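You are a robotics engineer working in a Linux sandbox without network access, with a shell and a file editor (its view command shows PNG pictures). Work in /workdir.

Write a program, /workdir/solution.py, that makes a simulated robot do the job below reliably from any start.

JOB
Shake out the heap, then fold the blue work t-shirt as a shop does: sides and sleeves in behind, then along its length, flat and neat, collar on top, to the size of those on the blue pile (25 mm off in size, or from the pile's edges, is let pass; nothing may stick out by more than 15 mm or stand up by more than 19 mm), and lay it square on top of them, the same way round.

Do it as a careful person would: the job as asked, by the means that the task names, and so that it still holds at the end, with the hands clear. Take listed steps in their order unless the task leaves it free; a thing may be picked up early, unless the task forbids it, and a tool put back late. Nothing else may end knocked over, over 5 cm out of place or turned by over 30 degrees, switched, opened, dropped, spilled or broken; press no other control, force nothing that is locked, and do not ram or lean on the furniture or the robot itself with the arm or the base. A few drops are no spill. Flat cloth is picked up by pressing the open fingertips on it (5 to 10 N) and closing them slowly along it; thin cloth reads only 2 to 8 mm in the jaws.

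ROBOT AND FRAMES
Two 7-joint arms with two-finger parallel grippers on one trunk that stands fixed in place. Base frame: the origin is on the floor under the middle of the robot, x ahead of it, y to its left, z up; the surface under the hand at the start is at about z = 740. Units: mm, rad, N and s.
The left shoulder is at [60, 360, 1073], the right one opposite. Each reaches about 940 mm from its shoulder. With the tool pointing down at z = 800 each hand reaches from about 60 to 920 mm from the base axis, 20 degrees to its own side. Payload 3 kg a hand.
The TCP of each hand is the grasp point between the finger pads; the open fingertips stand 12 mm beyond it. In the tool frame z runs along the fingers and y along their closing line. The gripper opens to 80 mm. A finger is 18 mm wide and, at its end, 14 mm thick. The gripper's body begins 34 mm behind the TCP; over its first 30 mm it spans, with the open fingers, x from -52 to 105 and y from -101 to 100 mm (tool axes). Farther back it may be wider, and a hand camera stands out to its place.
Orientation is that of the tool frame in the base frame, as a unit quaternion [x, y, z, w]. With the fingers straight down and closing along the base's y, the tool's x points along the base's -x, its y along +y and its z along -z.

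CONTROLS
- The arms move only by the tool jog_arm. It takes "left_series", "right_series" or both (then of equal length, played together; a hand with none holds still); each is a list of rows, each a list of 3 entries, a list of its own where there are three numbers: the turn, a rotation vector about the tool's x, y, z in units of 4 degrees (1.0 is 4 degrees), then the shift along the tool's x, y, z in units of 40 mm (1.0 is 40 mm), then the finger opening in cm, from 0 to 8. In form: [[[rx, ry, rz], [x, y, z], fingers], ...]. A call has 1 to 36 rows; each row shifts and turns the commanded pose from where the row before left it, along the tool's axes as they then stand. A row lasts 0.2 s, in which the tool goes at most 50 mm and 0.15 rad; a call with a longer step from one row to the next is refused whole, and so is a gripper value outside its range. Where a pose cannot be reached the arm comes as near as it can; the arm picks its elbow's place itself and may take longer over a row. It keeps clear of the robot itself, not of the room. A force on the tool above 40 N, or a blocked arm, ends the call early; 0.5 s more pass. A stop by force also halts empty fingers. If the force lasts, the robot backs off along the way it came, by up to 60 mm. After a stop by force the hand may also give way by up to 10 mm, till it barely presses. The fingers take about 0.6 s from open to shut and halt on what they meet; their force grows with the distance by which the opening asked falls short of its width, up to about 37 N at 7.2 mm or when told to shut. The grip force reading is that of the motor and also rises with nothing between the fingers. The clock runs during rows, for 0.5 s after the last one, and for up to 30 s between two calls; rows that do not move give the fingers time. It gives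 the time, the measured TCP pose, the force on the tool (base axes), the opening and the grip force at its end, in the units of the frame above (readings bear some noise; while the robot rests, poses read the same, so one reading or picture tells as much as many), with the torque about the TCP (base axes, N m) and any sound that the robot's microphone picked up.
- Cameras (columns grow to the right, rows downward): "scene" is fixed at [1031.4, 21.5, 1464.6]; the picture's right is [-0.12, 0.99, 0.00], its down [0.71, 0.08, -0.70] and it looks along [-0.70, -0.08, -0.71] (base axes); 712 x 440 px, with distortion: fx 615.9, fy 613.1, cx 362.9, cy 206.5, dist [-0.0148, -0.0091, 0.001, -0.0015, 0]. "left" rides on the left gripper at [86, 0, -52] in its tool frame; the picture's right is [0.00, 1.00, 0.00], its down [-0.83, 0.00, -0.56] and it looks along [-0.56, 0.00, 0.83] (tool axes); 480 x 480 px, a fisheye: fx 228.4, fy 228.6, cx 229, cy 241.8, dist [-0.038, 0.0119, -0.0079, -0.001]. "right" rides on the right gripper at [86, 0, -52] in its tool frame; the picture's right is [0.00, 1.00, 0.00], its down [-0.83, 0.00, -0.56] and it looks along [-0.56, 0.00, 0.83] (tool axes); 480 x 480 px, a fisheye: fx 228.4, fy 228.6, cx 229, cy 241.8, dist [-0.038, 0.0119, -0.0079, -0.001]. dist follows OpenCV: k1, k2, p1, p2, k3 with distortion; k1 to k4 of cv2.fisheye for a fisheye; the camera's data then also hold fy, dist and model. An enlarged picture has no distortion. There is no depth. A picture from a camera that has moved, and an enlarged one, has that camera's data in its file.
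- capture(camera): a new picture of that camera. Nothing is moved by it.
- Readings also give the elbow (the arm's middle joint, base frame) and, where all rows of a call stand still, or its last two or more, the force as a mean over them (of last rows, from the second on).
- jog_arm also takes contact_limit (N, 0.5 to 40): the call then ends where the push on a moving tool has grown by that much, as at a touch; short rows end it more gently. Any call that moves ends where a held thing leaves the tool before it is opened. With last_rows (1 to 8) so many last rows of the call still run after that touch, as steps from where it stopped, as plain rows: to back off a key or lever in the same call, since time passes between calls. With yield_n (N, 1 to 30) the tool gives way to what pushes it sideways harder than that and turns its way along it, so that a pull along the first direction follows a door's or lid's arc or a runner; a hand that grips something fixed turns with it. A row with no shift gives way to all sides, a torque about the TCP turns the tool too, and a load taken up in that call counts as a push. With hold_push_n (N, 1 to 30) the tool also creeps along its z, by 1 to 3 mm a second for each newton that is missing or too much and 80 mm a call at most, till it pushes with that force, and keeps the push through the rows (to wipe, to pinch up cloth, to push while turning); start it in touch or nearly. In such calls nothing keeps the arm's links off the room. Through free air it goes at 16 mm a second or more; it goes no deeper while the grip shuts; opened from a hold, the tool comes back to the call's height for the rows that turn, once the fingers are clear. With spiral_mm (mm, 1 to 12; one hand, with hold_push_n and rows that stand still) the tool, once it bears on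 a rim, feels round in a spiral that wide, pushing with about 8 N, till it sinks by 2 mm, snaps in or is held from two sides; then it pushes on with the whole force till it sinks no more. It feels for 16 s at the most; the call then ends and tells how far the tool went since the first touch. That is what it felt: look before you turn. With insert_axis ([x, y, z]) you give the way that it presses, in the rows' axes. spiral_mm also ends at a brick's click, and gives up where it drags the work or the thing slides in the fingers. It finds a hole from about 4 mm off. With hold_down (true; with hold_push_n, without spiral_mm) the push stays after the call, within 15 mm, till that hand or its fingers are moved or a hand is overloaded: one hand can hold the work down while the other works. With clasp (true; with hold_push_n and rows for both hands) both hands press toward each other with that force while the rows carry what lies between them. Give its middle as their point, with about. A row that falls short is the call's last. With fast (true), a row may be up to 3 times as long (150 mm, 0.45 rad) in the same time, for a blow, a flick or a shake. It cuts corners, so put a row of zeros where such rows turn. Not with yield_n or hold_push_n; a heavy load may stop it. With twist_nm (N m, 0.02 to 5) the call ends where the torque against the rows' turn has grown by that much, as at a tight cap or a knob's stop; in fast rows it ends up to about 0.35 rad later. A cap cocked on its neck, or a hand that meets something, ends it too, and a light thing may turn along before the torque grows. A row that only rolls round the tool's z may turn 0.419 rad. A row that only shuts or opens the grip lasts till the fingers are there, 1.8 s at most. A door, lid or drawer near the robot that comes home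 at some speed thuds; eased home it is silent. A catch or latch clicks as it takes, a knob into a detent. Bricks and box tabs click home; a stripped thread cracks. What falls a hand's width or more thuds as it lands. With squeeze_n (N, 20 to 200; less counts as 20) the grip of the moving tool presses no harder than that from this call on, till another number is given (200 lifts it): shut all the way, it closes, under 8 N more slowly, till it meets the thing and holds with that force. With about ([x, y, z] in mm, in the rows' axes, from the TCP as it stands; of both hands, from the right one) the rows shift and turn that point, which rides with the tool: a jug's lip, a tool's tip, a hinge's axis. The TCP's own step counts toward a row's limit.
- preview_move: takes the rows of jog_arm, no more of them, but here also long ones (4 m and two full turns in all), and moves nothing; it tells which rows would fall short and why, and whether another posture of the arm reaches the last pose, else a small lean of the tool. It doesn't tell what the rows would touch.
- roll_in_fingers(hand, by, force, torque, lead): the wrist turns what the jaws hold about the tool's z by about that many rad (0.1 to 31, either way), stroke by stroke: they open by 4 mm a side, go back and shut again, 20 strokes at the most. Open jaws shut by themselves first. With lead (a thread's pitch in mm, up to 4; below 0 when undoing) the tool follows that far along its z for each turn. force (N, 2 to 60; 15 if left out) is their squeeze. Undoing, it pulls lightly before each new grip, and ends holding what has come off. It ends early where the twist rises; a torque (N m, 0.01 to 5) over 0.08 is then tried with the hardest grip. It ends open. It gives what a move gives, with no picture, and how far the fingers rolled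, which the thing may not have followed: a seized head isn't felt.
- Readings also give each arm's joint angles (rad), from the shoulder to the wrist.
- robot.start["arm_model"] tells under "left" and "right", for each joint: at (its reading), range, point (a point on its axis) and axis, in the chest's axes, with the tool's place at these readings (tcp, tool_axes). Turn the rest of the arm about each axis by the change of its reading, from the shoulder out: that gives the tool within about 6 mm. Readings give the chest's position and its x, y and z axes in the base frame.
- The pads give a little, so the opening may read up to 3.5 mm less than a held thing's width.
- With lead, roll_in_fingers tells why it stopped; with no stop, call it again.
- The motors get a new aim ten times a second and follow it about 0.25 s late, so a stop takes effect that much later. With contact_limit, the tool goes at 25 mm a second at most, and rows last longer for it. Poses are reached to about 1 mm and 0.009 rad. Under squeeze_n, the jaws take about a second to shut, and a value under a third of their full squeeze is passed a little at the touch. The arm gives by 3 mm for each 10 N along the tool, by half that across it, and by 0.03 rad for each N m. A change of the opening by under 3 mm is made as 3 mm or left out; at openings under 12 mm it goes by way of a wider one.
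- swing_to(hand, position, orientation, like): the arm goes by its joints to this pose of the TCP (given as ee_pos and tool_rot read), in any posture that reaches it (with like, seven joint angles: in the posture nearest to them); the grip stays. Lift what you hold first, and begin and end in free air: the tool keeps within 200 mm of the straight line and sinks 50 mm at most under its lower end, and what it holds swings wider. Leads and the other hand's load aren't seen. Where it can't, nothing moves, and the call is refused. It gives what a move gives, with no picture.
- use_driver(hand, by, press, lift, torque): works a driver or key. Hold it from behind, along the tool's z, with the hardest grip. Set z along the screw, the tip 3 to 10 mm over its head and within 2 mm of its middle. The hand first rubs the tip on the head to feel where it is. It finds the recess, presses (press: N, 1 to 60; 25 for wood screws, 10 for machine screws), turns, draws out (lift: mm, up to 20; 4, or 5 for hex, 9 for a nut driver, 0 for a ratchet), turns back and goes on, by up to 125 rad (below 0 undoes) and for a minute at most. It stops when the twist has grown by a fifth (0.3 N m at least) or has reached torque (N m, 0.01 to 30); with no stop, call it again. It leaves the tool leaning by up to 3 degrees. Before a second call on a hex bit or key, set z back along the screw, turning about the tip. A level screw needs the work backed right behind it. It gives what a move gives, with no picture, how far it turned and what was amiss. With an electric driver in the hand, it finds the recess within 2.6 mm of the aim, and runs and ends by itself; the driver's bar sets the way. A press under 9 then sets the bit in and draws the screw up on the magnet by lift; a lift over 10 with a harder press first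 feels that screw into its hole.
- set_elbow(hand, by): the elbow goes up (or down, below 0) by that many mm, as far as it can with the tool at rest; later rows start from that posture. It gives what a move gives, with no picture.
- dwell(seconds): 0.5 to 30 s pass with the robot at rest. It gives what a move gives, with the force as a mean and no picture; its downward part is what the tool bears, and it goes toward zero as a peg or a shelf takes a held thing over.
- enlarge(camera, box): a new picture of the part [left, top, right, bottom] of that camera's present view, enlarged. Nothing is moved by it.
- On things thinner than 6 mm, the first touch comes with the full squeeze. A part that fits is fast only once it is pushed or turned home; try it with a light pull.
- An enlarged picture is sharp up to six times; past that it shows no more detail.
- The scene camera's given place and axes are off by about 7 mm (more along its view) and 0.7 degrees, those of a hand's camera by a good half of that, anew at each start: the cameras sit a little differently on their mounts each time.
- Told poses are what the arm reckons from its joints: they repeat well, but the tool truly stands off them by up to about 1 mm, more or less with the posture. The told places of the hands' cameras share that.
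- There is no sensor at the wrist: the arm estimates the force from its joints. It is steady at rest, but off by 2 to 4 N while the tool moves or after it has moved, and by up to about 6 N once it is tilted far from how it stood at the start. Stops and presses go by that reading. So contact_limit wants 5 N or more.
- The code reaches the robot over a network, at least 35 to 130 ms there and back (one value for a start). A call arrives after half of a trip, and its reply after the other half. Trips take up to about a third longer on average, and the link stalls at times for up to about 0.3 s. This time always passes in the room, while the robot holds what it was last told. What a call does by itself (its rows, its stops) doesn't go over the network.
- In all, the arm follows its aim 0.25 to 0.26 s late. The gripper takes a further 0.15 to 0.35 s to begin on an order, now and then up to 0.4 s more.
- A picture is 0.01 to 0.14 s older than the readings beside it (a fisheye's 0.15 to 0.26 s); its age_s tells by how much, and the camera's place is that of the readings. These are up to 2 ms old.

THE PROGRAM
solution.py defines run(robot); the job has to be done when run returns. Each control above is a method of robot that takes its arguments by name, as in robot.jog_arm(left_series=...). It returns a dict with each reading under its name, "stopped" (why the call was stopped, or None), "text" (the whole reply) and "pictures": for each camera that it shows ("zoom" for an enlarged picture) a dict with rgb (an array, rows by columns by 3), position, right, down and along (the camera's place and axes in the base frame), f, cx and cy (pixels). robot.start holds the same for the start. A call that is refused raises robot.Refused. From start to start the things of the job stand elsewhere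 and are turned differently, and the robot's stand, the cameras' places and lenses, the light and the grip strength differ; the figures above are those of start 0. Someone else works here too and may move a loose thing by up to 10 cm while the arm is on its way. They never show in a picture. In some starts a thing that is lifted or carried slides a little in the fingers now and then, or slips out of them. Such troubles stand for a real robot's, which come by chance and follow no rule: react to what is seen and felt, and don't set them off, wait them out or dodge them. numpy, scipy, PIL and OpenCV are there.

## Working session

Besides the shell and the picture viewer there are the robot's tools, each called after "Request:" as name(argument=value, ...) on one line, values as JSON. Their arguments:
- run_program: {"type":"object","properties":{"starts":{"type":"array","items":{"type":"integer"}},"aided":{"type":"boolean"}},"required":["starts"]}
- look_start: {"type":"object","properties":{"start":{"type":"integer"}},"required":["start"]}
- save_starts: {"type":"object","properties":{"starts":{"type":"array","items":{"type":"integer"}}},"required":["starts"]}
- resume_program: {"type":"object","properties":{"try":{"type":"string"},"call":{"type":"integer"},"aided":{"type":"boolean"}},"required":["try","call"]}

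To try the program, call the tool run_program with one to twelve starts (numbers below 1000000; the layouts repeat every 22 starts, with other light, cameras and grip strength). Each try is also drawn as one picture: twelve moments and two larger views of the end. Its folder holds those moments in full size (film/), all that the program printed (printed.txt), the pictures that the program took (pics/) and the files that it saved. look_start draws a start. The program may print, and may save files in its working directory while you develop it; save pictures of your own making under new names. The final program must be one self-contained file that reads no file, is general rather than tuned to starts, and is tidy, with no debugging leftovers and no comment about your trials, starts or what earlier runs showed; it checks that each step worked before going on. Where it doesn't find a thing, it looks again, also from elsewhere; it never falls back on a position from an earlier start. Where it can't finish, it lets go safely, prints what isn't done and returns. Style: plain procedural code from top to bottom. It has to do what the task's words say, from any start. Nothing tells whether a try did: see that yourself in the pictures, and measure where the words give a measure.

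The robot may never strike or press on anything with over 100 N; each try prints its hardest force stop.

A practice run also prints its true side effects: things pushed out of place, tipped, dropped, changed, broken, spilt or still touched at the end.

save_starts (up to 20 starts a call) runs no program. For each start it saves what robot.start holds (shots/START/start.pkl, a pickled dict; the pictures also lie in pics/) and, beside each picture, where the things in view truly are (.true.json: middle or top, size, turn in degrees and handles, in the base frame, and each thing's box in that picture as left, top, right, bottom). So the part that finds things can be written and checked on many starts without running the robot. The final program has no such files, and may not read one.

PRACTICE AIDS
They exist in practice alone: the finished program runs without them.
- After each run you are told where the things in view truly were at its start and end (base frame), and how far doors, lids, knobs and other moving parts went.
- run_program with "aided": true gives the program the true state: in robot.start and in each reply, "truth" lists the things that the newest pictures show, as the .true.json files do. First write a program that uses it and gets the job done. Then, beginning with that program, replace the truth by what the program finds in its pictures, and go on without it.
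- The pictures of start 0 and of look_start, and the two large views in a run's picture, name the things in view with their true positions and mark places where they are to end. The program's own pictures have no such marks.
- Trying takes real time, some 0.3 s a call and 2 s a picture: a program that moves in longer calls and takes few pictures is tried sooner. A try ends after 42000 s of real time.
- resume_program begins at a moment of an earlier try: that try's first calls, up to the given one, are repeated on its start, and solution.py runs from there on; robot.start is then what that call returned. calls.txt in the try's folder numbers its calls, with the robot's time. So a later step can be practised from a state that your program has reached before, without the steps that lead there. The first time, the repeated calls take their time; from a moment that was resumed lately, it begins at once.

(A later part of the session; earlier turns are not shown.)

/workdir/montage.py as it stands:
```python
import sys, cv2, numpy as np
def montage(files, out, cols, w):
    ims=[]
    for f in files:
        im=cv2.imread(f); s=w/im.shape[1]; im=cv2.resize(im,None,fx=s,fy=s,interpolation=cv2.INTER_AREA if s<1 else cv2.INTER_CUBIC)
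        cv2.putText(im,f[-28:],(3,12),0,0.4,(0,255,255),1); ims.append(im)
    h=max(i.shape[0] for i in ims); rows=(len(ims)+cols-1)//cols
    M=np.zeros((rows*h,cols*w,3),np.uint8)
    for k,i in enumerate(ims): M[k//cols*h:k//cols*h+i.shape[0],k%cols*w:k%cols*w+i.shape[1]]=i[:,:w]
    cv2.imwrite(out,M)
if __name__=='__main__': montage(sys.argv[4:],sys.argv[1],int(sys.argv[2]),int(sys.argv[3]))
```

```bash
cd /workdir; cat runs/007_start0/log.txt | cut -c1-230; python3 montage.py m.png 3 640 runs/007_start{0,1,2,3,6,5}/d*flat_left.png
```

```text
   jog t=2.3 rows=5 | l [480, 121, 1150] err=[-0.1, 1.1, 0.5] 0.3deg F=[1, 0, -1] w=80.0 | r [541, -679, 1150] err=[1.2, 0.7, 0.0] 0.2deg F=[-2, -2, 1] w=80.0 
[survey] t=2.3 wall=3 near=384.0 left=176.0 pile=[602.25, -715.75] pile_left=-539.0 own [[631, 84, 744], [669, -18, 742], [513, 58, 752], [702, 65, 741]] neck [628, -123, 744] top 885.0 open 0.12
   jog t=5.0 rows=6 | r [584, -409, 764] err=[0.0, 0.1, 0.4] 0.2deg F=[-1, -1, 0] w=80.0 
   jog t=5.8 rows=1 | r [584, -409, 761] err=[0.3, -0.1, -0.2] 0.2deg F=[0, -1, 0] w=80.0 
   jog t=6.5 rows=1 | r [584, -409, 758] err=[0.3, -0.1, 0.0] 0.2deg F=[0, 0, 0] w=80.0 
   jog t=7.3 rows=1 | r [584, -409, 755] err=[0.3, 0.0, 0.3] 0.2deg F=[-1, 0, 1] w=80.0 
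   jog t=8.0 rows=1 | r [584, -409, 752] err=[0.1, 0.1, 0.4] 0.1deg F=[-1, 0, 2] w=80.0 
   jog t=8.8 rows=1 | r [584, -409, 752] err=[0.2, 0.2, 3.4] 0.1deg F=[-3, 1, 8] w=80.0 
   jog t=9.9 rows=3 | r [584, -409, 868] err=[0.0, 0.0, -0.8] 0.3deg F=[0, -2, 0] w=80.0 
[table] t=9.9 wall=8 z=740.4 own [[631, 84, 744], [669, -18, 742], [513, 58, 752], [702, 65, 741]] neck [628, -123, 744] top 885.0 open 0.12
   jog t=10.9 rows=2 | l [590, 8, 1122] err=[-0.4, 2.0, 1.3] 0.2deg F=[-1, 0, 0] w=80.0 
   jog t=12.8 rows=2 | l [659, -18, 1120] err=[-30.9, 12.7, -0.5] 0.3deg F=[0, 1, 1] w=80.0  left hand out of reach, approached as far as the arm can: row 2 (row 2: the arm is stretched; short by 34.0 mm and 0.0 rad)
   jog t=15.2 rows=4 | r [585, -558, 1120] err=[1.2, 1.9, 0.0] 0.2deg F=[-1, -2, 2] w=80.0 
   jog t=18.6 rows=5 | l [518, 30, 781] err=[-1.8, 0.9, 0.5] 0.4deg F=[-1, 0, 0] w=60.1 
   jog t=19.7 rows=3 | l [520, 28, 755] err=[-1.1, 0.7, 0.4] 0.4deg F=[1, 2, 2] w=60.1 
[pressed] t=19.7 wall=29 own [[631, 84, 744], [669, -18, 742], [515, 56, 749], [702, 65, 741]] neck [628, -123, 744] top 884.0 open 0.12
   jog t=28.8 rows=8 | l [520, 28, 755] err=[-0.9, -0.3, 0.4] 0.5deg F=[2, 1, 2] w=6.6 
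[pinched] t=28.8 wall=214 own [[631, 84, 744], [669, -18, 742], [507, 34, 748], [702, 65, 741]] neck [628, -123, 744] top 884.0 open 0.11
   jog t=33.1 rows=17 | l [553, -3, 1660] err=[-0.7, -3.0, -0.2] 0.3deg F=[-1, 2, -3] w=6.2 
[hang] t=33.1 wall=297 length=696.0 own [[658, -52, 952], [543, -18, 1172], [560, -6, 1645], [521, -5, 1057]] neck [604, 46, 1409] top 1691.0 open 0.07
   jog t=36.5 rows=10 | l [553, 167, 1238] err=[-1.1, -2.8, 1.4] 0.2deg F=[-2, 0, -2] w=6.2 | r [564, -222, 1001] err=[0.0, -1.5, 0.2] 0.2deg F=[-2, -1, -2] w=80.0 
[tail] t=36.5 wall=358 end=[592.72998046875, -192.5500030517578] out=[-0.16, -0.99] own [[613, -155, 741], [548, 85, 749], [552, 171, 1222], [537, -31, 741]] neck [580, 212, 963] top 1259.0 open 0.15
   jog t=38.6 rows=3 | r [596, -174, 778] err=[-0.4, -0.9, -0.2] 0.2deg F=[-2, -2, 1] w=55.0 
   jog t=39.8 rows=3 | r [597, -172, 758] err=[0.7, 0.1, 3.9] 0.5deg F=[-3, -1, 8] w=55.0 
[pressed] t=39.8 wall=419 own [[613, -154, 741], [548, 85, 749], [552, 171, 1222], [537, -31, 741]] neck [585, 210, 963] top 1259.0 open 0.15
   jog t=48.5 rows=8 | r [598, -172, 758] err=[1.3, 0.3, 4.1] 0.5deg F=[0, 0, 8] w=7.4 
[pinched] t=48.5 wall=582 own [[600, -158, 741], [548, 85, 749], [552, 171, 1222], [537, -31, 741]] neck [585, 210, 963] top 1259.0 open 0.14
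   jog t=51.9 rows=10 | r [473, -370, 1300] err=[-0.9, -0.3, -0.1] 0.3deg F=[1, -1, 1] w=7.0 | l [472, 278, 1301] err=[-1.6, -2.5, 0.5] 0.5deg F=[-1, 1, -1] w=6.2 
[diagonal] t=51.9 wall=644 own [[476, -345, 1283], [503, -155, 982], [475, 286, 1287], [451, -185, 860]] neck [475, 155, 1023] top 1321.0 open 0.16
   jog t=54.1 rows=8 | r [774, -370, 972] err=[-0.2, -0.1, 1.5] 0.2deg F=[0, -2, 3] w=7.0 | l [772, 282, 972] err=[-2.2, 0.5, 1.8] 0.5deg F=[-2, 0, 2] w=6.2 
[third laid] t=54.1 wall=678 own [[775, -345, 954], [697, -155, 742], [774, 289, 958], [491, -170, 741]] neck [657, 169, 742] top 992.0 open 0.39
   jog t=55.7 rows=3 | l [803, 117, 800] err=[-0.9, 1.4, 0.1] 0.5deg F=[-1, 1, -1] w=6.2 
   jog t=57.4 rows=3 | l [803, 117, 801] err=[-1.3, 0.9, 0.3] 0.4deg F=[-2, -2, 0] w=60.1 
   jog t=60.0 rows=6 | l [495, -71, 1040] err=[0.6, -0.7, 0.1] 0.3deg F=[-1, 2, 1] w=60.1 
[third] t=60.0 wall=780 end=[481.239990234375, -191.13999938964844] out=[-0.95, -0.3] own [[776, -345, 952], [685, -176, 742], [821, 130, 805], [486, -169, 741]] neck [671, 149, 742] top 990.0 open 0.39
   jog t=62.3 rows=4 | l [500, -185, 777] err=[-0.1, -0.1, -0.8] 0.5deg F=[-1, 0, 0] w=49.9 
   jog t=63.5 rows=3 | l [500, -186, 755] err=[-0.2, -0.5, 1.7] 0.4deg F=[-2, 0, 4] w=49.9 
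[pressed] t=63.5 wall=837 own [[775, -345, 952], [685, -176, 742], [821, 130, 805], [488, -172, 741]] neck [671, 149, 742] top 990.0 open 0.39
   jog t=76.2 rows=8 | l [500, -186, 755] err=[0.1, -0.5, 1.7] 0.5deg F=[-1, 0, 4] w=4.3 
[pinched] t=76.2 wall=1026 own [[775, -345, 952], [685, -177, 742], [821, 130, 805], [493, -190, 740]] neck [670, 146, 742] top 990.0 open 0.39
   jog t=78.8 rows=10 | l [443, 71, 1502] err=[-0.7, -4.9, 1.1] 0.4deg F=[0, -6, -4] w=4.3 | r [444, -418, 1381] err=[-0.3, 1.2, 0.4] 0.3deg F=[1, 2, 1] w=7.0 
   jog t=80.8 rows=7 | l [442, 71, 1501] err=[-1.9, -4.6, 0.5] 0.3deg F=[0, -5, -2] w=4.3 | r [443, -418, 1382] err=[-1.2, 1.3, 1.3] 0.5deg F=[-1, 4, 1] w=7.0 
[spread] t=80.8 wall=1085 own [[455, -401, 1358], [433, -440, 1018], [474, -46, 836], [450, 71, 1481]] neck [440, 102, 1148] top 1513.0 open 0.1
   jog t=85.2 rows=19 | l [778, 73, 763] err=[-1.8, -2.8, 2.7] 0.4deg F=[-1, -6, 2] w=4.7 | r [661, -417, 765] err=[0.6, 2.4, 4.2] 0.5deg F=[1, 4, 3] w=7.0 
[laid] t=85.2 wall=1138 own [[669, -408, 744], [489, -448, 744], [424, -70, 741], [774, 72, 742]] neck [564, 57, 762] top 799.0 open 0.5
   jog t=87.4 rows=3 | l [779, 77, 760] err=[-1.1, 0.9, -0.1] 0.4deg F=[0, -1, 0] w=44.5 | r [660, -419, 760] err=[-0.5, -0.3, 0.1] 0.3deg F=[-1, 0, 0] w=45.2 
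   jog t=89.3 rows=3 | l [779, 77, 850] err=[-1.4, 0.8, 0.1] 0.3deg F=[1, 0, 0] w=44.5 | r [660, -418, 850] err=[-0.5, 0.8, 0.1] 0.3deg F=[-1, -1, 0] w=45.2 
   jog t=91.7 rows=5 | l [450, 18, 1190] err=[0.3, -0.9, -0.4] 0.4deg F=[0, -1, 0] w=80.0 | r [451, -381, 1190] err=[0.6, 0.1, -0.3] 0.3deg F=[-1, 0, 1] w=80.0 
[flat] t=91.7 wall=1175 own [[701, -377, 748], [489, -448, 743], [423, -70, 741], [781, 80, 756]] neck [563, 57, 761] top 798.0 open 0.54
```

View /workdir/m.png

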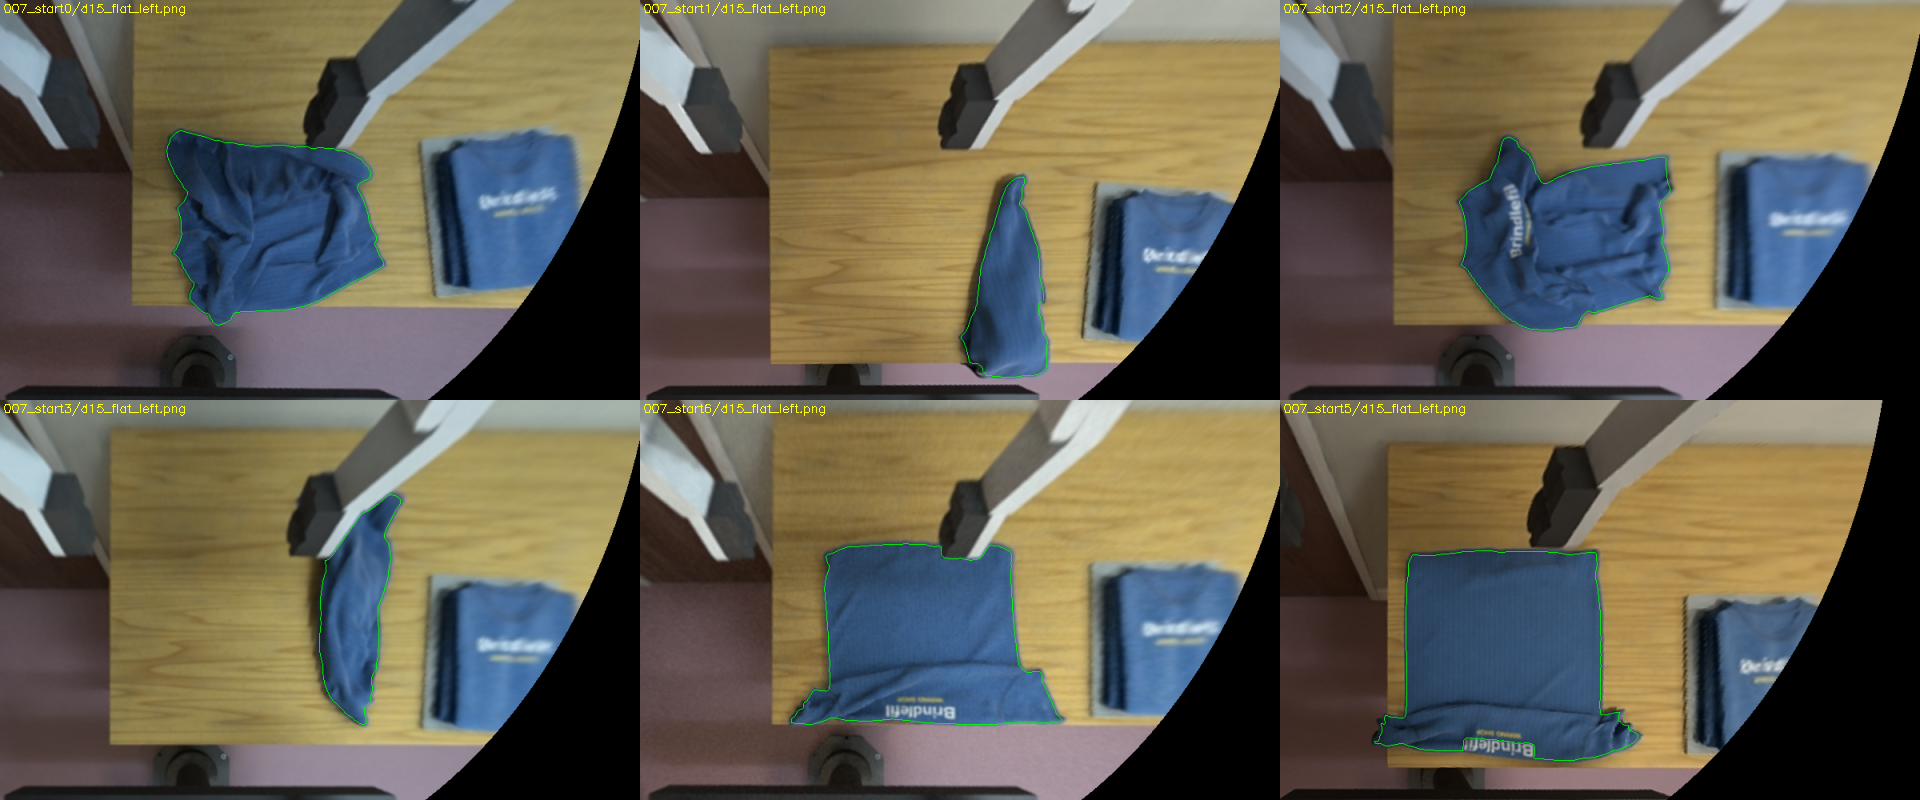

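```bash
cd /workdir; for i in 1 3 2 5 6; do echo == $i; grep -A1 -E "^\[(pressed|diagonal)" runs/007_start$i/log.txt | grep -v "^--" | cut -c1-200 | grep -E "jog"; grep -E "reach|stop|left the|slip" runs/007_start$i/log.txt | cut -c1-330;  grep -E "^\[(hang|spread)" runs/007_start$i/log.txt | cut -c1-200; done; python3 montage.py m.png 6 320 $(for i in 1 3 5 6; do ls runs/007_start$i/d*{tail,pinched_right,diagonal_scene,third,spread_scene}.png runs/007_start$i/d*pinched_left.png| sort | tail -6; done)
```

```text
== 1
   jog t=21.7 rows=8 | l [411, 99, 755] err=[0.7, -0.6, 0.5] 0.2deg F=[-1, -2, 2] w=6.5 
   jog t=42.2 rows=8 | r [505, -144, 753] err=[-0.0, -0.7, 0.1] 0.1deg F=[1, -1, 4] w=4.3 
   jog t=48.0 rows=8 | r [632, -370, 971] err=[-0.3, 0.4, 0.9] 0.2deg F=[2, 1, 1] w=4.3 | l [632, 301, 971] err=[0.1, 0.1, 1.1] 0.2deg F=[1, -1, 0] w=6.2 
   jog t=59.7 rows=8 | l [349, -112, 896] err=[0.1, 0.1, 0.0] 0.0deg F=[2, 1, -4] w=0.0 
   jog t=56.0 rows=4 | l [349, -114, 908] err=[3.0, 28.2, 130.8] 7.8deg F=[0, 1, -1] w=50.5  left hand out of reach, approached as far as the arm can: row 2 (row 2: joint 1 at its end (1 is at the shoulder); short by 12.0 mm and 0.017 rad)
   jog t=57.0 rows=14 | l [349, -113, 896] err=[2.4, 29.1, 144.5] 0.0deg F=[2, 0, -4] w=50.5  left hand out of reach, approached as far as the arm can: row 2 (row 2: joint 1 at its end (1 is at the shoulder); short by 12.0 mm and 0.0 rad)
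[hang] t=25.9 wall=193 length=716.0 own [[484, -84, 954], [397, -26, 1179], [421, 4, 1644], [383, -17, 1059]] neck [467, 57, 1406] top 1684.0 open 0.07
[spread] t=65.5 wall=830 own [[287, -463, 1357], [351, -418, 975], [516, -439, 741], [329, -434, 862]] neck [229, -322, 739] top 1398.0 open 0.12
== 3
   jog t=30.4 rows=8 | l [460, 73, 756] err=[-0.0, -0.5, 0.6] 0.3deg F=[0, -2, 1] w=6.4 
   jog t=45.0 rows=8 | r [551, -138, 755] err=[0.3, -0.1, 2.0] 0.4deg F=[0, 3, 5] w=4.8 
   jog t=50.8 rows=8 | r [674, -371, 970] err=[-0.4, -1.0, 0.0] 0.2deg F=[0, 1, 1] w=4.8 | l [673, 284, 971] err=[-1.2, -0.7, 1.5] 0.5deg F=[0, 0, -2] w=6.1 
   jog t=61.7 rows=8 | l [407, -114, 972] err=[-0.4, 0.3, 0.5] 0.0deg F=[0, 1, -2] w=0.0 
   jog t=57.6 rows=4 | l [407, -114, 972] err=[-24.8, 94.8, 195.1] 15.6deg F=[1, 1, -3] w=49.6  left hand out of reach, approached as far as the arm can: row 1 (row 1: joint 1 at its end (1 is at the shoulder); short by 5.0 mm and 0.0 rad)
   jog t=58.4 rows=21 | l [407, -114, 971] err=[-24.8, 94.8, 219.3] 0.2deg F=[0, 1, -2] w=49.6  left hand out of reach, approached as far as the arm can: row 1 (row 1: joint 1 at its end (1 is at the shoulder); short by 11.0 mm and 0.0 rad)
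   jog t=76.1 rows=3 | l [243, 97, 808] err=[-0.6, -0.5, -42.2] 0.3deg F=[2, 1, -3] w=44.8 | r [364, -397, 820] err=[-0.1, 0.1, -30.0] 0.4deg F=[0, 1, -2] w=44.5  left hand out of reach, approached as far as the arm can: row 2 (row 2: the arm would meet the robot's body; short by 13.0 mm and 0.0 rad)
[hang] t=34.6 wall=362 length=700.0 own [[582, -13, 951], [451, -36, 1176], [458, 8, 1644], [450, -36, 1055]] neck [399, 33, 1406] top 1685.0 open 0.07
[spread] t=67.4 wall=891 own [[478, -388, 1343], [464, -446, 997], [552, -243, 747], [463, -386, 932]] neck [461, -331, 787] top 1400.0 open 0.09
== 2
   jog t=28.6 rows=8 | l [483, 93, 756] err=[1.2, -1.0, 0.2] 0.3deg F=[0, 1, 2] w=6.5  stops so far: 1, the hardest at 40 N
   jog t=41.9 rows=8 | r [580, -142, 757] err=[1.6, 0.6, 3.9] 0.5deg F=[3, -1, 10] w=6.1  stops so far: 1, the hardest at 40 N
   jog t=48.0 rows=8 | r [728, -371, 971] err=[0.2, -0.9, 0.6] 0.2deg F=[2, -1, 0] w=5.6 | l [728, 260, 970] err=[0.5, -0.8, -0.3] 0.2deg F=[-1, 0, -2] w=5.9  stops so far: 1, the hardest at 40 N
   jog t=60.8 rows=8 | l [487, -220, 754] err=[1.5, -1.5, 2.5] 0.5deg F=[0, 0, 4] w=3.8  stops so far: 1, the hardest at 40 N
   jog t=8.8 rows=1 | r [537, -436, 753] err=[-1.1, -1.2, 0.6] 0.2deg F=[1, -1, 1] w=79.9 stopped in row 1 (right hand): the force on the tool passed its limit at 40 N (the readings are from after the stop); the commanded pose is now the measured one stops so far: 1, the hardest at 40 N
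   jog t=9.6 rows=1 | r [537, -436, 753] err=[0.1, -0.3, 3.0] 0.2deg F=[0, 0, 8] w=79.7  stops so far: 1, the hardest at 40 N
   jog t=10.8 rows=3 | r [537, -436, 870] err=[0.3, -0.2, 0.7] 0.0deg F=[0, -2, 0] w=79.9  stops so far: 1, the hardest at 40 N
   jog t=12.5 rows=2 | l [589, 56, 1121] err=[-0.8, 0.5, 0.6] 0.1deg F=[0, 1, -1] w=79.9  stops so far: 1, the hardest at 40 N
   jog t=14.2 rows=1 | l [649, 83, 1122] err=[-0.7, -1.3, 1.2] 0.1deg F=[1, 2, 0] w=79.9  stops so far: 1, the hardest at 40 N
   jog t=15.9 rows=4 | r [538, -561, 1121] err=[-0.4, -0.6, 0.1] 0.4deg F=[1, -3, 0] w=79.9  stops so far: 1, the hardest at 40 N
   jog t=18.5 rows=5 | l [482, 91, 781] err=[0.3, -1.2, 0.1] 0.1deg F=[-1, 2, 1] w=59.9  stops so far: 1, the hardest at 40 N
   jog t=19.7 rows=3 | l [483, 93, 756] err=[1.0, -0.7, 0.3] 0.1deg F=[0, 1, 1] w=59.9  stops so far: 1, the hardest at 40 N
   jog t=28.6 rows=8 | l [483, 93, 756] err=[1.2, -1.0, 0.2] 0.3deg F=[0, 1, 2] w=6.5  stops so far: 1, the hardest at 40 N
   jog t=32.8 rows=17 | l [506, 1, 1661] err=[-1.7, 1.3, 0.3] 0.1deg F=[0, -2, 1] w=6.1  stops so far: 1, the hardest at 40 N
   jog t=35.8 rows=10 | l [507, 170, 1216] err=[-0.7, 0.0, -0.5] 0.1deg F=[-2, -1, 1] w=6.1 | r [518, -220, 1001] err=[0.0, 0.0, 0.7] 0.1deg F=[1, -2, 1] w=79.9  stops so far: 1, the hardest at 40 N
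   jog t=37.2 rows=3 | r [578, -143, 779] err=[-0.2, -0.5, 0.1] 0.3deg F=[1, -1, 1] w=55.1  stops so far: 1, the hardest at 40 N
   jog t=38.4 rows=3 | r [579, -142, 757] err=[1.0, 0.3, 3.8] 0.4deg F=[0, -1, 9] w=54.7  stops so far: 1, the hardest at 40 N
   jog t=41.9 rows=8 | r [580, -142, 757] err=[1.6, 0.6, 3.9] 0.5deg F=[3, -1, 10] w=6.1  stops so far: 1, the hardest at 40 N
   jog t=44.8 rows=10 | r [429, -370, 1301] err=[1.0, 0.0, 0.7] 0.4deg F=[0, -1, 2] w=5.6 | l [427, 262, 1300] err=[-0.9, 0.7, -0.9] 0.2deg F=[0, -1, -1] w=5.9  stops so far: 1, the hardest at 40 N
   jog t=48.0 rows=8 | r [728, -371, 971] err=[0.2, -0.9, 0.6] 0.2deg F=[2, -1, 0] w=5.6 | l [728, 260, 970] err=[0.5, -0.8, -0.3] 0.2deg F=[-1, 0, -2] w=5.9  stops so far: 1, the hardest at 40 N
   jog t=49.9 rows=3 | l [759, 165, 801] err=[0.7, -0.8, 0.6] 0.4deg F=[-1, 2, 0] w=5.6  stops so far: 1, the hardest at 40 N
   jog t=51.9 rows=3 | l [759, 165, 801] err=[0.7, -0.8, 0.5] 0.3deg F=[-1, 2, 0] w=59.6  stops so far: 1, the hardest at 40 N
   jog t=53.6 rows=6 | l [449, -69, 1041] err=[1.1, 0.9, 0.0] 0.7deg F=[0, 0, 0] w=59.6  stops so far: 1, the hardest at 40 N
   jog t=55.3 rows=4 | l [486, -221, 778] err=[0.3, -0.8, 0.6] 0.2deg F=[-1, 1, 0] w=49.7  stops so far: 1, the hardest at 40 N
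   jog t=56.5 rows=3 | l [487, -221, 754] err=[1.4, -1.6, 2.5] 0.2deg F=[-2, 3, 6] w=49.7  stops so far: 1, the hardest at 40 N
   jog t=60.8 rows=8 | l [487, -220, 754] err=[1.5, -1.5, 2.5] 0.5deg F=[0, 0, 4] w=3.8  stops so far: 1, the hardest at 40 N
   jog t=63.8 rows=11 | l [467, 85, 1499] err=[-3.2, -5.2, -1.4] 0.7deg F=[-1, -12, -2] w=4.5 | r [469, -400, 1384] err=[-0.9, 4.6, 3.2] 0.9deg F=[1, 12, 5] w=5.6  stops so far: 1, the hardest at 40 N
   jog t=65.8 rows=7 | l [467, 85, 1500] err=[-3.3, -5.2, -0.8] 0.8deg F=[-1, -15, -2] w=4.5 | r [469, -400, 1384] err=[-1.0, 4.1, 3.7] 0.9deg F=[1, 12, 5] w=5.6  stops so far: 1, the hardest at 40 N
   jog t=67.3 rows=3 | l [786, 84, 1441] err=[-4.5, -6.2, 0.6] 0.8deg F=[-1, -12, 0] w=4.1 | r [788, -398, 1328] err=[-2.0, 6.8, 6.9] 1.1deg F=[-1, 11, 5] w=5.6  stops so far: 1, the hardest at 40 N
   jog t=70.2 rows=11 | l [300, 86, 761] err=[1.5, -4.5, 0.4] 1.0deg F=[2, -11, 0] w=4.1 | r [417, -401, 764] err=[-1.0, 3.8, 3.6] 0.4deg F=[-2, 10, 1] w=5.4  stops so far: 1, the hardest at 40 N
   jog t=73.1 rows=3 | l [299, 90, 760] err=[0.8, -0.8, -0.5] 0.5deg F=[0, 2, 1] w=45.4 | r [418, -405, 762] err=[0.2, -0.2, 1.3] 0.2deg F=[1, -2, 3] w=45.4  stops so far: 1, the hardest at 40 N
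   jog t=74.3 rows=3 | l [298, 90, 849] err=[0.5, -0.7, -1.4] 0.4deg F=[0, 0, 0] w=45.4 | r [419, -405, 851] err=[0.9, -0.4, 0.7] 0.2deg F=[1, -1, 0] w=45.4  stops so far: 1, the hardest at 40 N
   jog t=76.0 rows=4 | l [450, 30, 1190] err=[0.0, 0.0, -0.1] 0.3deg F=[1, 2, -1] w=79.9 | r [451, -370, 1191] err=[0.8, 0.0, 0.4] 0.2deg F=[2, -2, 1] w=79.9  stops so far: 1, the hardest at 40 N
[hang] t=32.8 wall=304 length=676.0 own [[639, -20, 970], [515, -37, 1189], [523, -3, 1640], [500, -40, 1069]] neck [492, 66, 1414] top 1690.0 open 0.07
[spread] t=65.8 wall=851 own [[482, -360, 1364], [475, -410, 957], [553, -61, 850], [475, 86, 1482]] neck [487, 71, 1144] top 1511.0 open 0.11
== 5
   jog t=35.8 rows=8 | l [364, 53, 756] err=[0.4, -0.9, 0.8] 0.3deg F=[0, -1, 1] w=6.5 
   jog t=51.2 rows=8 | r [390, -149, 754] err=[0.5, -0.2, 1.2] 0.3deg F=[-1, 2, 2] w=7.1 
   jog t=57.4 rows=8 | r [628, -440, 972] err=[0.1, 0.5, 1.4] 0.2deg F=[-1, 2, 0] w=7.1 | l [628, 245, 971] err=[0.5, -1.3, 0.5] 0.2deg F=[-1, -1, 0] w=6.5 
   jog t=70.6 rows=8 | r [354, -198, 755] err=[1.0, -0.7, 2.9] 0.3deg F=[-3, 2, 7] w=3.7 
   jog t=77.7 rows=16 | l [322, 264, 830] err=[63.5, -1.5, 69.9] 6.2deg F=[-1, -1, 1] w=6.1 | r [336, -375, 845] err=[78.1, -0.9, 84.9] 7.4deg F=[-2, 2, 0] w=3.7  right hand out of reach, approached as far as the arm can: row 14 (row 14: joint 4 at its end (1 is at the shoulder); short by 21.0 mm and 0.017 rad)
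   jog t=80.6 rows=3 | l [321, 265, 860] err=[-0.7, 0.5, -60.5] 0.0deg F=[0, -1, -2] w=45.2 | r [338, -375, 849] err=[1.9, 0.1, -85.6] 0.5deg F=[-2, 0, 0] w=44.9  right hand out of reach, approached as far as the arm can: row 1 (row 1: joint 4 at its end (1 is at the shoulder); short by 25.0 mm and 0.0 rad)
[hang] t=40.1 wall=392 length=732.0 own [[484, -83, 937], [406, 10, 1163], [411, 0, 1651], [421, 26, 1048]] neck [513, -15, 1402] top 1692.0 open 0.06
[spread] t=73.6 wall=943 own [[853, -277, 806], [805, 172, 810], [761, 274, 1318], [757, -389, 1318]] neck [785, -35, 1195] top 1330.0 open 0.17
== 6
   jog t=21.9 rows=8 | l [500, 52, 756] err=[-0.3, 0.2, 0.9] 0.3deg F=[1, 0, 4] w=7.0 
   jog t=35.8 rows=8 | r [580, -160, 756] err=[1.1, 0.2, 2.9] 0.3deg F=[-1, 0, 6] w=5.0 
   jog t=40.8 rows=8 | r [730, -556, 972] err=[0.3, 1.5, 1.4] 0.2deg F=[-1, 1, 1] w=4.8 | l [729, 87, 971] err=[-0.8, 0.6, 0.5] 0.3deg F=[1, -3, 0] w=7.0 
   jog t=52.1 rows=8 | r [467, -352, 755] err=[1.5, 0.3, 4.0] 0.6deg F=[0, -1, 8] w=3.7 
[hang] t=26.1 wall=203 length=688.0 own [[606, -53, 953], [487, 4, 1179], [520, 6, 1639], [483, 17, 1062]] neck [602, 33, 1408] top 1686.0 open 0.07
[spread] t=55.1 wall=702 own [[841, -409, 792], [760, 27, 827], [767, 129, 1320], [760, -546, 1316]] neck [778, -179, 1201] top 1336.0 open 0.14
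```

View /workdir/m.png

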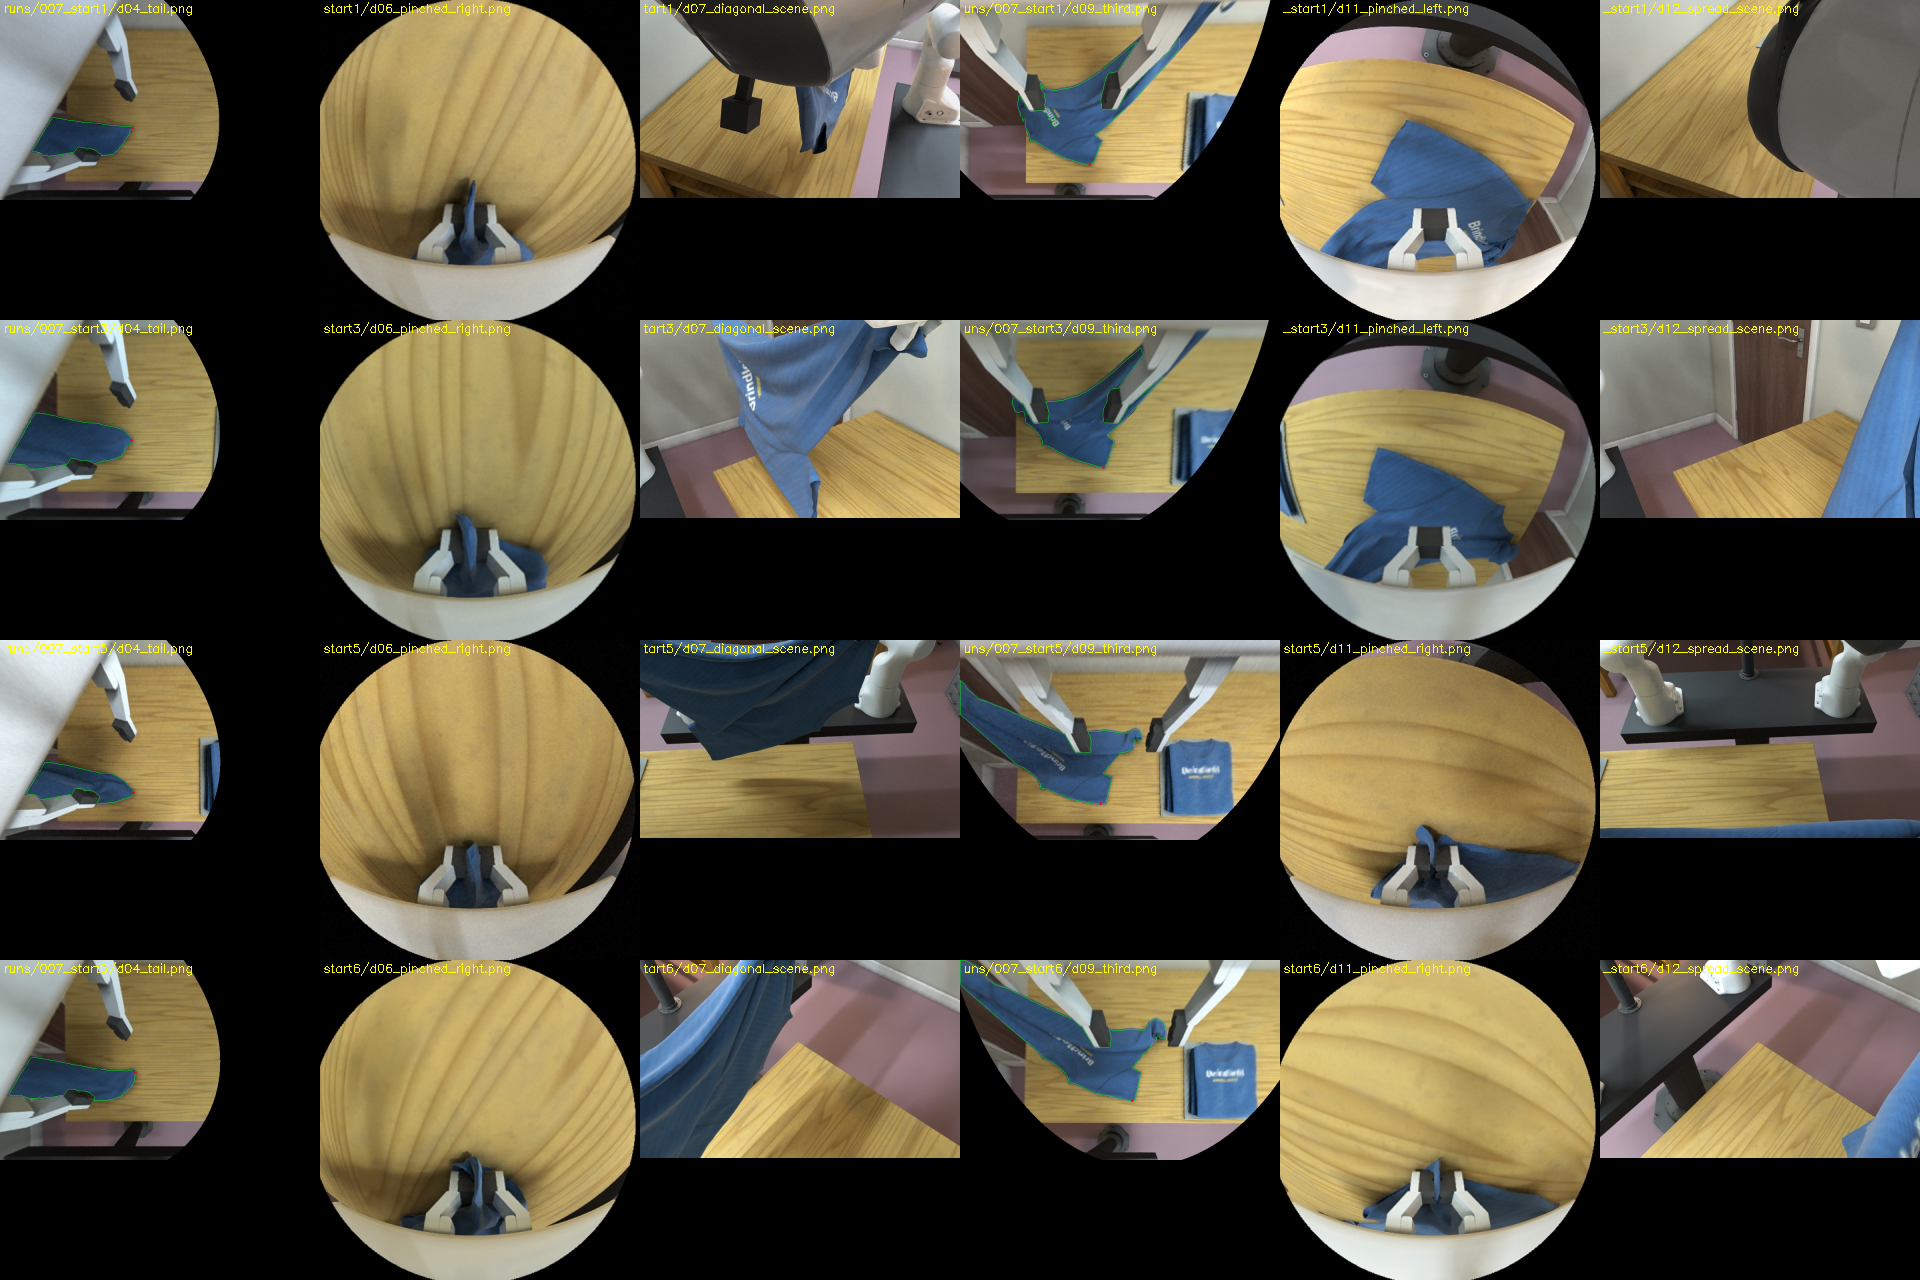

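```bash
cd /workdir && ls && cat src/a_core.py
```

```text
__pycache__
build.sh
exp.py
fake.py
geo.py
kin.py
lib0.py
m.png
m2.png
montage.py
pics
runs
shots
solution.py
src
start0
t1.py
t2.py
t3.py
import cv2
import numpy as np
from scipy import ndimage
from scipy.spatial.transform import Rotation, Slerp

HANDS = ("left", "right")
TIP = 12.0                       # the fingertips stand this far beyond the TCP
CAMERA_IN_TOOL = np.array([86.0, 0.0, -52.0])
MAP_X, MAP_Y, CELL = 1150.0, 500.0, 2.0     # far left corner and cell of the table map
MAP_SHAPE = (500, 800)

state = {}


class Setback(Exception):
    """A step did not work out."""


# ---------------------------------------------------------------- motion

def vec(*values):
    return np.array(values, float)


def unit(v):
    return np.asarray(v, float) / np.linalg.norm(v)


def tool(yaw=0.0, pitch=0.0, roll=0.0):
    """Fingers down, turned by yaw; pitch leans them away from the camera, roll to their left."""
    return (Rotation.from_euler("ZXY", [yaw, roll, -pitch], degrees=True)
            * Rotation.from_quat([0, 1, 0, 0]))


def measured(hand):
    reply = state["reply"]
    return np.array(reply[hand + "_ee_pos"], float), Rotation.from_quat(reply[hand + "_tool_rot"])


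def width(hand):
    return state["reply"][hand + "_grip_width"]


def place(hand):
    return state["aim"][hand][0].copy()


def begin(robot):
    state.update(robot=robot, reply=robot.start, table_z=740.0)
    state["aim"] = {h: measured(h) + (width(h) if width(h) > 15 else 0.0,) for h in HANDS}


def play(paths, **options):
    """Runs each hand through its list of (position, orientation, opening), one to a row."""
    count = max(len(path) for path in paths.values())
    paths = {h: path + [path[-1]] * (count - len(path)) for h, path in paths.items()}
    for first in range(0, count, 36):
        series = {}
        for hand, path in paths.items():
            p, r, _ = state["aim"][hand]
            rows = []
            for q, s, opening in path[first:first + 36]:
                rows.append([((r.inv() * s).as_rotvec(degrees=True) / 4).tolist(),
                             (r.inv().apply(q - p) / 40).tolist(), float(opening) / 10])
                p, r = q, s
            series[hand + "_series"] = rows
            state["aim"][hand] = (p, r, opening)
        reply = state["reply"] = state["robot"].jog_arm(**series, **options)
        dbg_reply(paths)
        arrived = not reply["stopped"]
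        for hand in paths:
            p, r, opening = state["aim"][hand]
            q, s = measured(hand)
            if reply["stopped"] or np.linalg.norm(p - q) > 16 or (r.inv() * s).magnitude() > 0.07:
                arrived = False
        if not arrived:
            for hand in paths:
                state["aim"][hand] = measured(hand) + state["aim"][hand][2:]
            return False
    return True


def move(speed=230.0, rest=0, options=None, **goals):
    """Moves the hands together through their lists of (position, orientation, opening).

    An entry that is None or left out stays as it is. The speed is in mm a second."""
    fast = speed > 240
    goals = {h: g if isinstance(g, list) else [g] for h, g in goals.items()}
    now = {h: state["aim"][h] for h in goals}
    paths = {h: [] for h in goals}
    for k in range(max(len(g) for g in goals.values())):
        then = {}
        for hand, goal in goals.items():
            given = (tuple(goal[min(k, len(goal) - 1)]) + (None, None))[:3]
            p, r, opening = (old if new is None else new for old, new in zip(now[hand], given))
            then[hand] = (np.array(p, float), r, opening)
        count = max(max(np.linalg.norm(then[h][0] - now[h][0]) / (speed * 0.2),
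                        (now[h][1].inv() * then[h][1]).magnitude() / (0.3 if fast else 0.14))
                    for h in goals)
        count = max(1, int(np.ceil(count)))
        for hand in goals:
            turn = Slerp([0, 1], Rotation.concatenate([now[hand][1], then[hand][1]]))
            for t in np.arange(1, count + 1) / count:
                paths[hand].append((now[hand][0] + t * (then[hand][0] - now[hand][0]), turn(t), then[hand][2]))
        now = then
    for hand in goals:
        paths[hand] += [paths[hand][-1]] * rest
    return play(paths, **(options or {}), **({"fast": True} if fast else {}))


def work_fingers(hands, opening, rows, rest):
    """Brings the fingers to the opening over so many rows and lets them settle."""
    paths = {}
    for hand in hands:
        p, r, start = state["aim"][hand]
        steps = list(np.linspace(start, opening, rows + 1)[1:]) + [opening] * rest
        paths[hand] = [(p + [0, 0, 0.1 * ((len(steps) - k - 1) % 2)], r, w) for k, w in enumerate(steps)]
    return play(paths)


def pinch(opening=50.0, thickness=2.0, above=70.0, speed=500.0, **spots):
    """Presses the open fingertips on the cloth at each hand's (xy, orientation) and closes them."""
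    touch = state["table_z"] + TIP + thickness
    move(speed, **{h: [([*xy, touch + above], r, opening), ([*xy, touch + 22],)] for h, (xy, r) in spots.items()})
    goals = {}
    for hand, (xy, r) in spots.items():
        error = np.clip(measured(hand)[0] - place(hand), -4, 4)
        goals[hand] = [(vec(*xy, touch + 4) - error,), (vec(*xy, touch - 3) - error,)]
    move(60, **goals)
    dbg("pressed", *spots)
    work_fingers(spots, 0.0, 5, 3)
    dbg("pinched", *spots)
    return all(width(h) > 0.5 for h in spots)


def let_go(*hands, opening=45.0, rise=90.0):
    work_fingers(hands, opening, 1, 2)
    move(200, **{h: (place(h) + [0, 0, rise],) for h in hands})


def feel_table(hand, xy):
    """Finds the height of the table by a light touch."""
    top = state["table_z"] + TIP
    move(500, **{hand: [([*xy, top + 120], tool()), ([*xy, top + 12],)]})
    for _ in range(12):
        before = state["reply"][hand + "_force"][2]
        move(15, **{hand: (place(hand) - [0, 0, 3],)})
        sunk = measured(hand)[0][2] - place(hand)[2]
        if sunk > 1.5 and state["reply"][hand + "_force"][2] > before + 2:
            state["table_z"] = measured(hand)[0][2] - TIP
            break
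    move(**{hand: (place(hand) + [0, 0, 120],)})


# ---------------------------------------------------------------- pictures

def capture(camera):
    return state["robot"].capture(camera=camera)["pictures"][camera]


def project(picture, points):
    """Pixel column and row of points in the base frame, and whether the lens takes them in."""
    d = (np.asarray(points) - picture["position"]).astype(np.float32)
    x, y, z = (d @ np.asarray(picture[axis], np.float32) for axis in ("right", "down", "along"))
    if picture.get("model") == "fisheye":
        k = [float(c) for c in picture["dist"]]
        r = np.hypot(x, y) + 1e-6
        t = np.arctan2(r, z)
        t2 = t * t
        scale, seen = t * (1 + t2 * (k[0] + t2 * (k[1] + t2 * (k[2] + t2 * k[3])))) / r, t < 1.04
    else:
        scale, seen = 1 / np.maximum(z, 1e-3), z > 0
    u = picture["cx"] + picture["f"] * scale * x
    v = picture["cy"] + picture.get("fy", picture["f"]) * scale * y
    rows, columns = picture["rgb"].shape[:2]
    return u, v, seen & (u >= 0) & (v >= 0) & (u <= columns - 1) & (v <= rows - 1)


def sample(picture, points):
    """The picture's colours at a grid of points, black where they are not seen."""
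    u, v, seen = project(picture, points)
    rgb = cv2.remap(picture["rgb"], u.astype(np.float32), v.astype(np.float32), cv2.INTER_LINEAR)
    rgb[~seen] = 0
    return rgb


def map_xy():
    rows, columns = np.indices(MAP_SHAPE, dtype=np.float32)
    return np.stack([MAP_X - CELL * rows, MAP_Y - CELL * columns], -1)


XY = map_xy()


def from_above(picture, height=3.0):
    """The picture laid onto the plane that high over the table."""
    z = np.full(MAP_SHAPE + (1,), state["table_z"] + height, np.float32)
    return sample(picture, np.concatenate([XY, z], -1))


def blueness(rgb):
    soft = cv2.GaussianBlur(rgb.astype(np.float32), (0, 0), 0.8)
    return (soft[..., 2] - soft[..., 0]) / (soft[..., 2] + soft[..., 0] + 12)


def tidy(mask, size=3):
    return ndimage.binary_fill_holes(cv2.morphologyEx(mask.astype(np.uint8), cv2.MORPH_OPEN, np.ones((size, size))))


def largest(mask):
    count, labels, stats, _ = cv2.connectedComponentsWithStats(mask.astype(np.uint8), connectivity=4)
    if count < 2:
        return np.zeros(mask.shape, bool)
    return labels == 1 + np.argmax(stats[1:, cv2.CC_STAT_AREA])


def shirt_mask(view):
    """The cells of a view from above that show the shirt."""
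    return largest(tidy((blueness(view) > 0.2) & (XY[..., 1] > state["pile_left"])))


def tip_of(points, scores, depth=45.0):
    """The end of a patch of cloth that scores best, and the way that it points."""
    end = points[scores > scores.max() - 4].mean(0)
    near = points[np.linalg.norm(points - end, axis=1) < depth]
    return end, unit(end - near.mean(0))


def yaw_towards(direction, low, high):
    """The yaw, as near as the range allows, that puts the camera on that side of the fingers."""
    yaw = np.degrees(np.arctan2(-direction[1], -direction[0]))
    middle = (low + high) / 2
    return float(np.clip((yaw - middle + 180) % 360 - 180 + middle, low, high))
```

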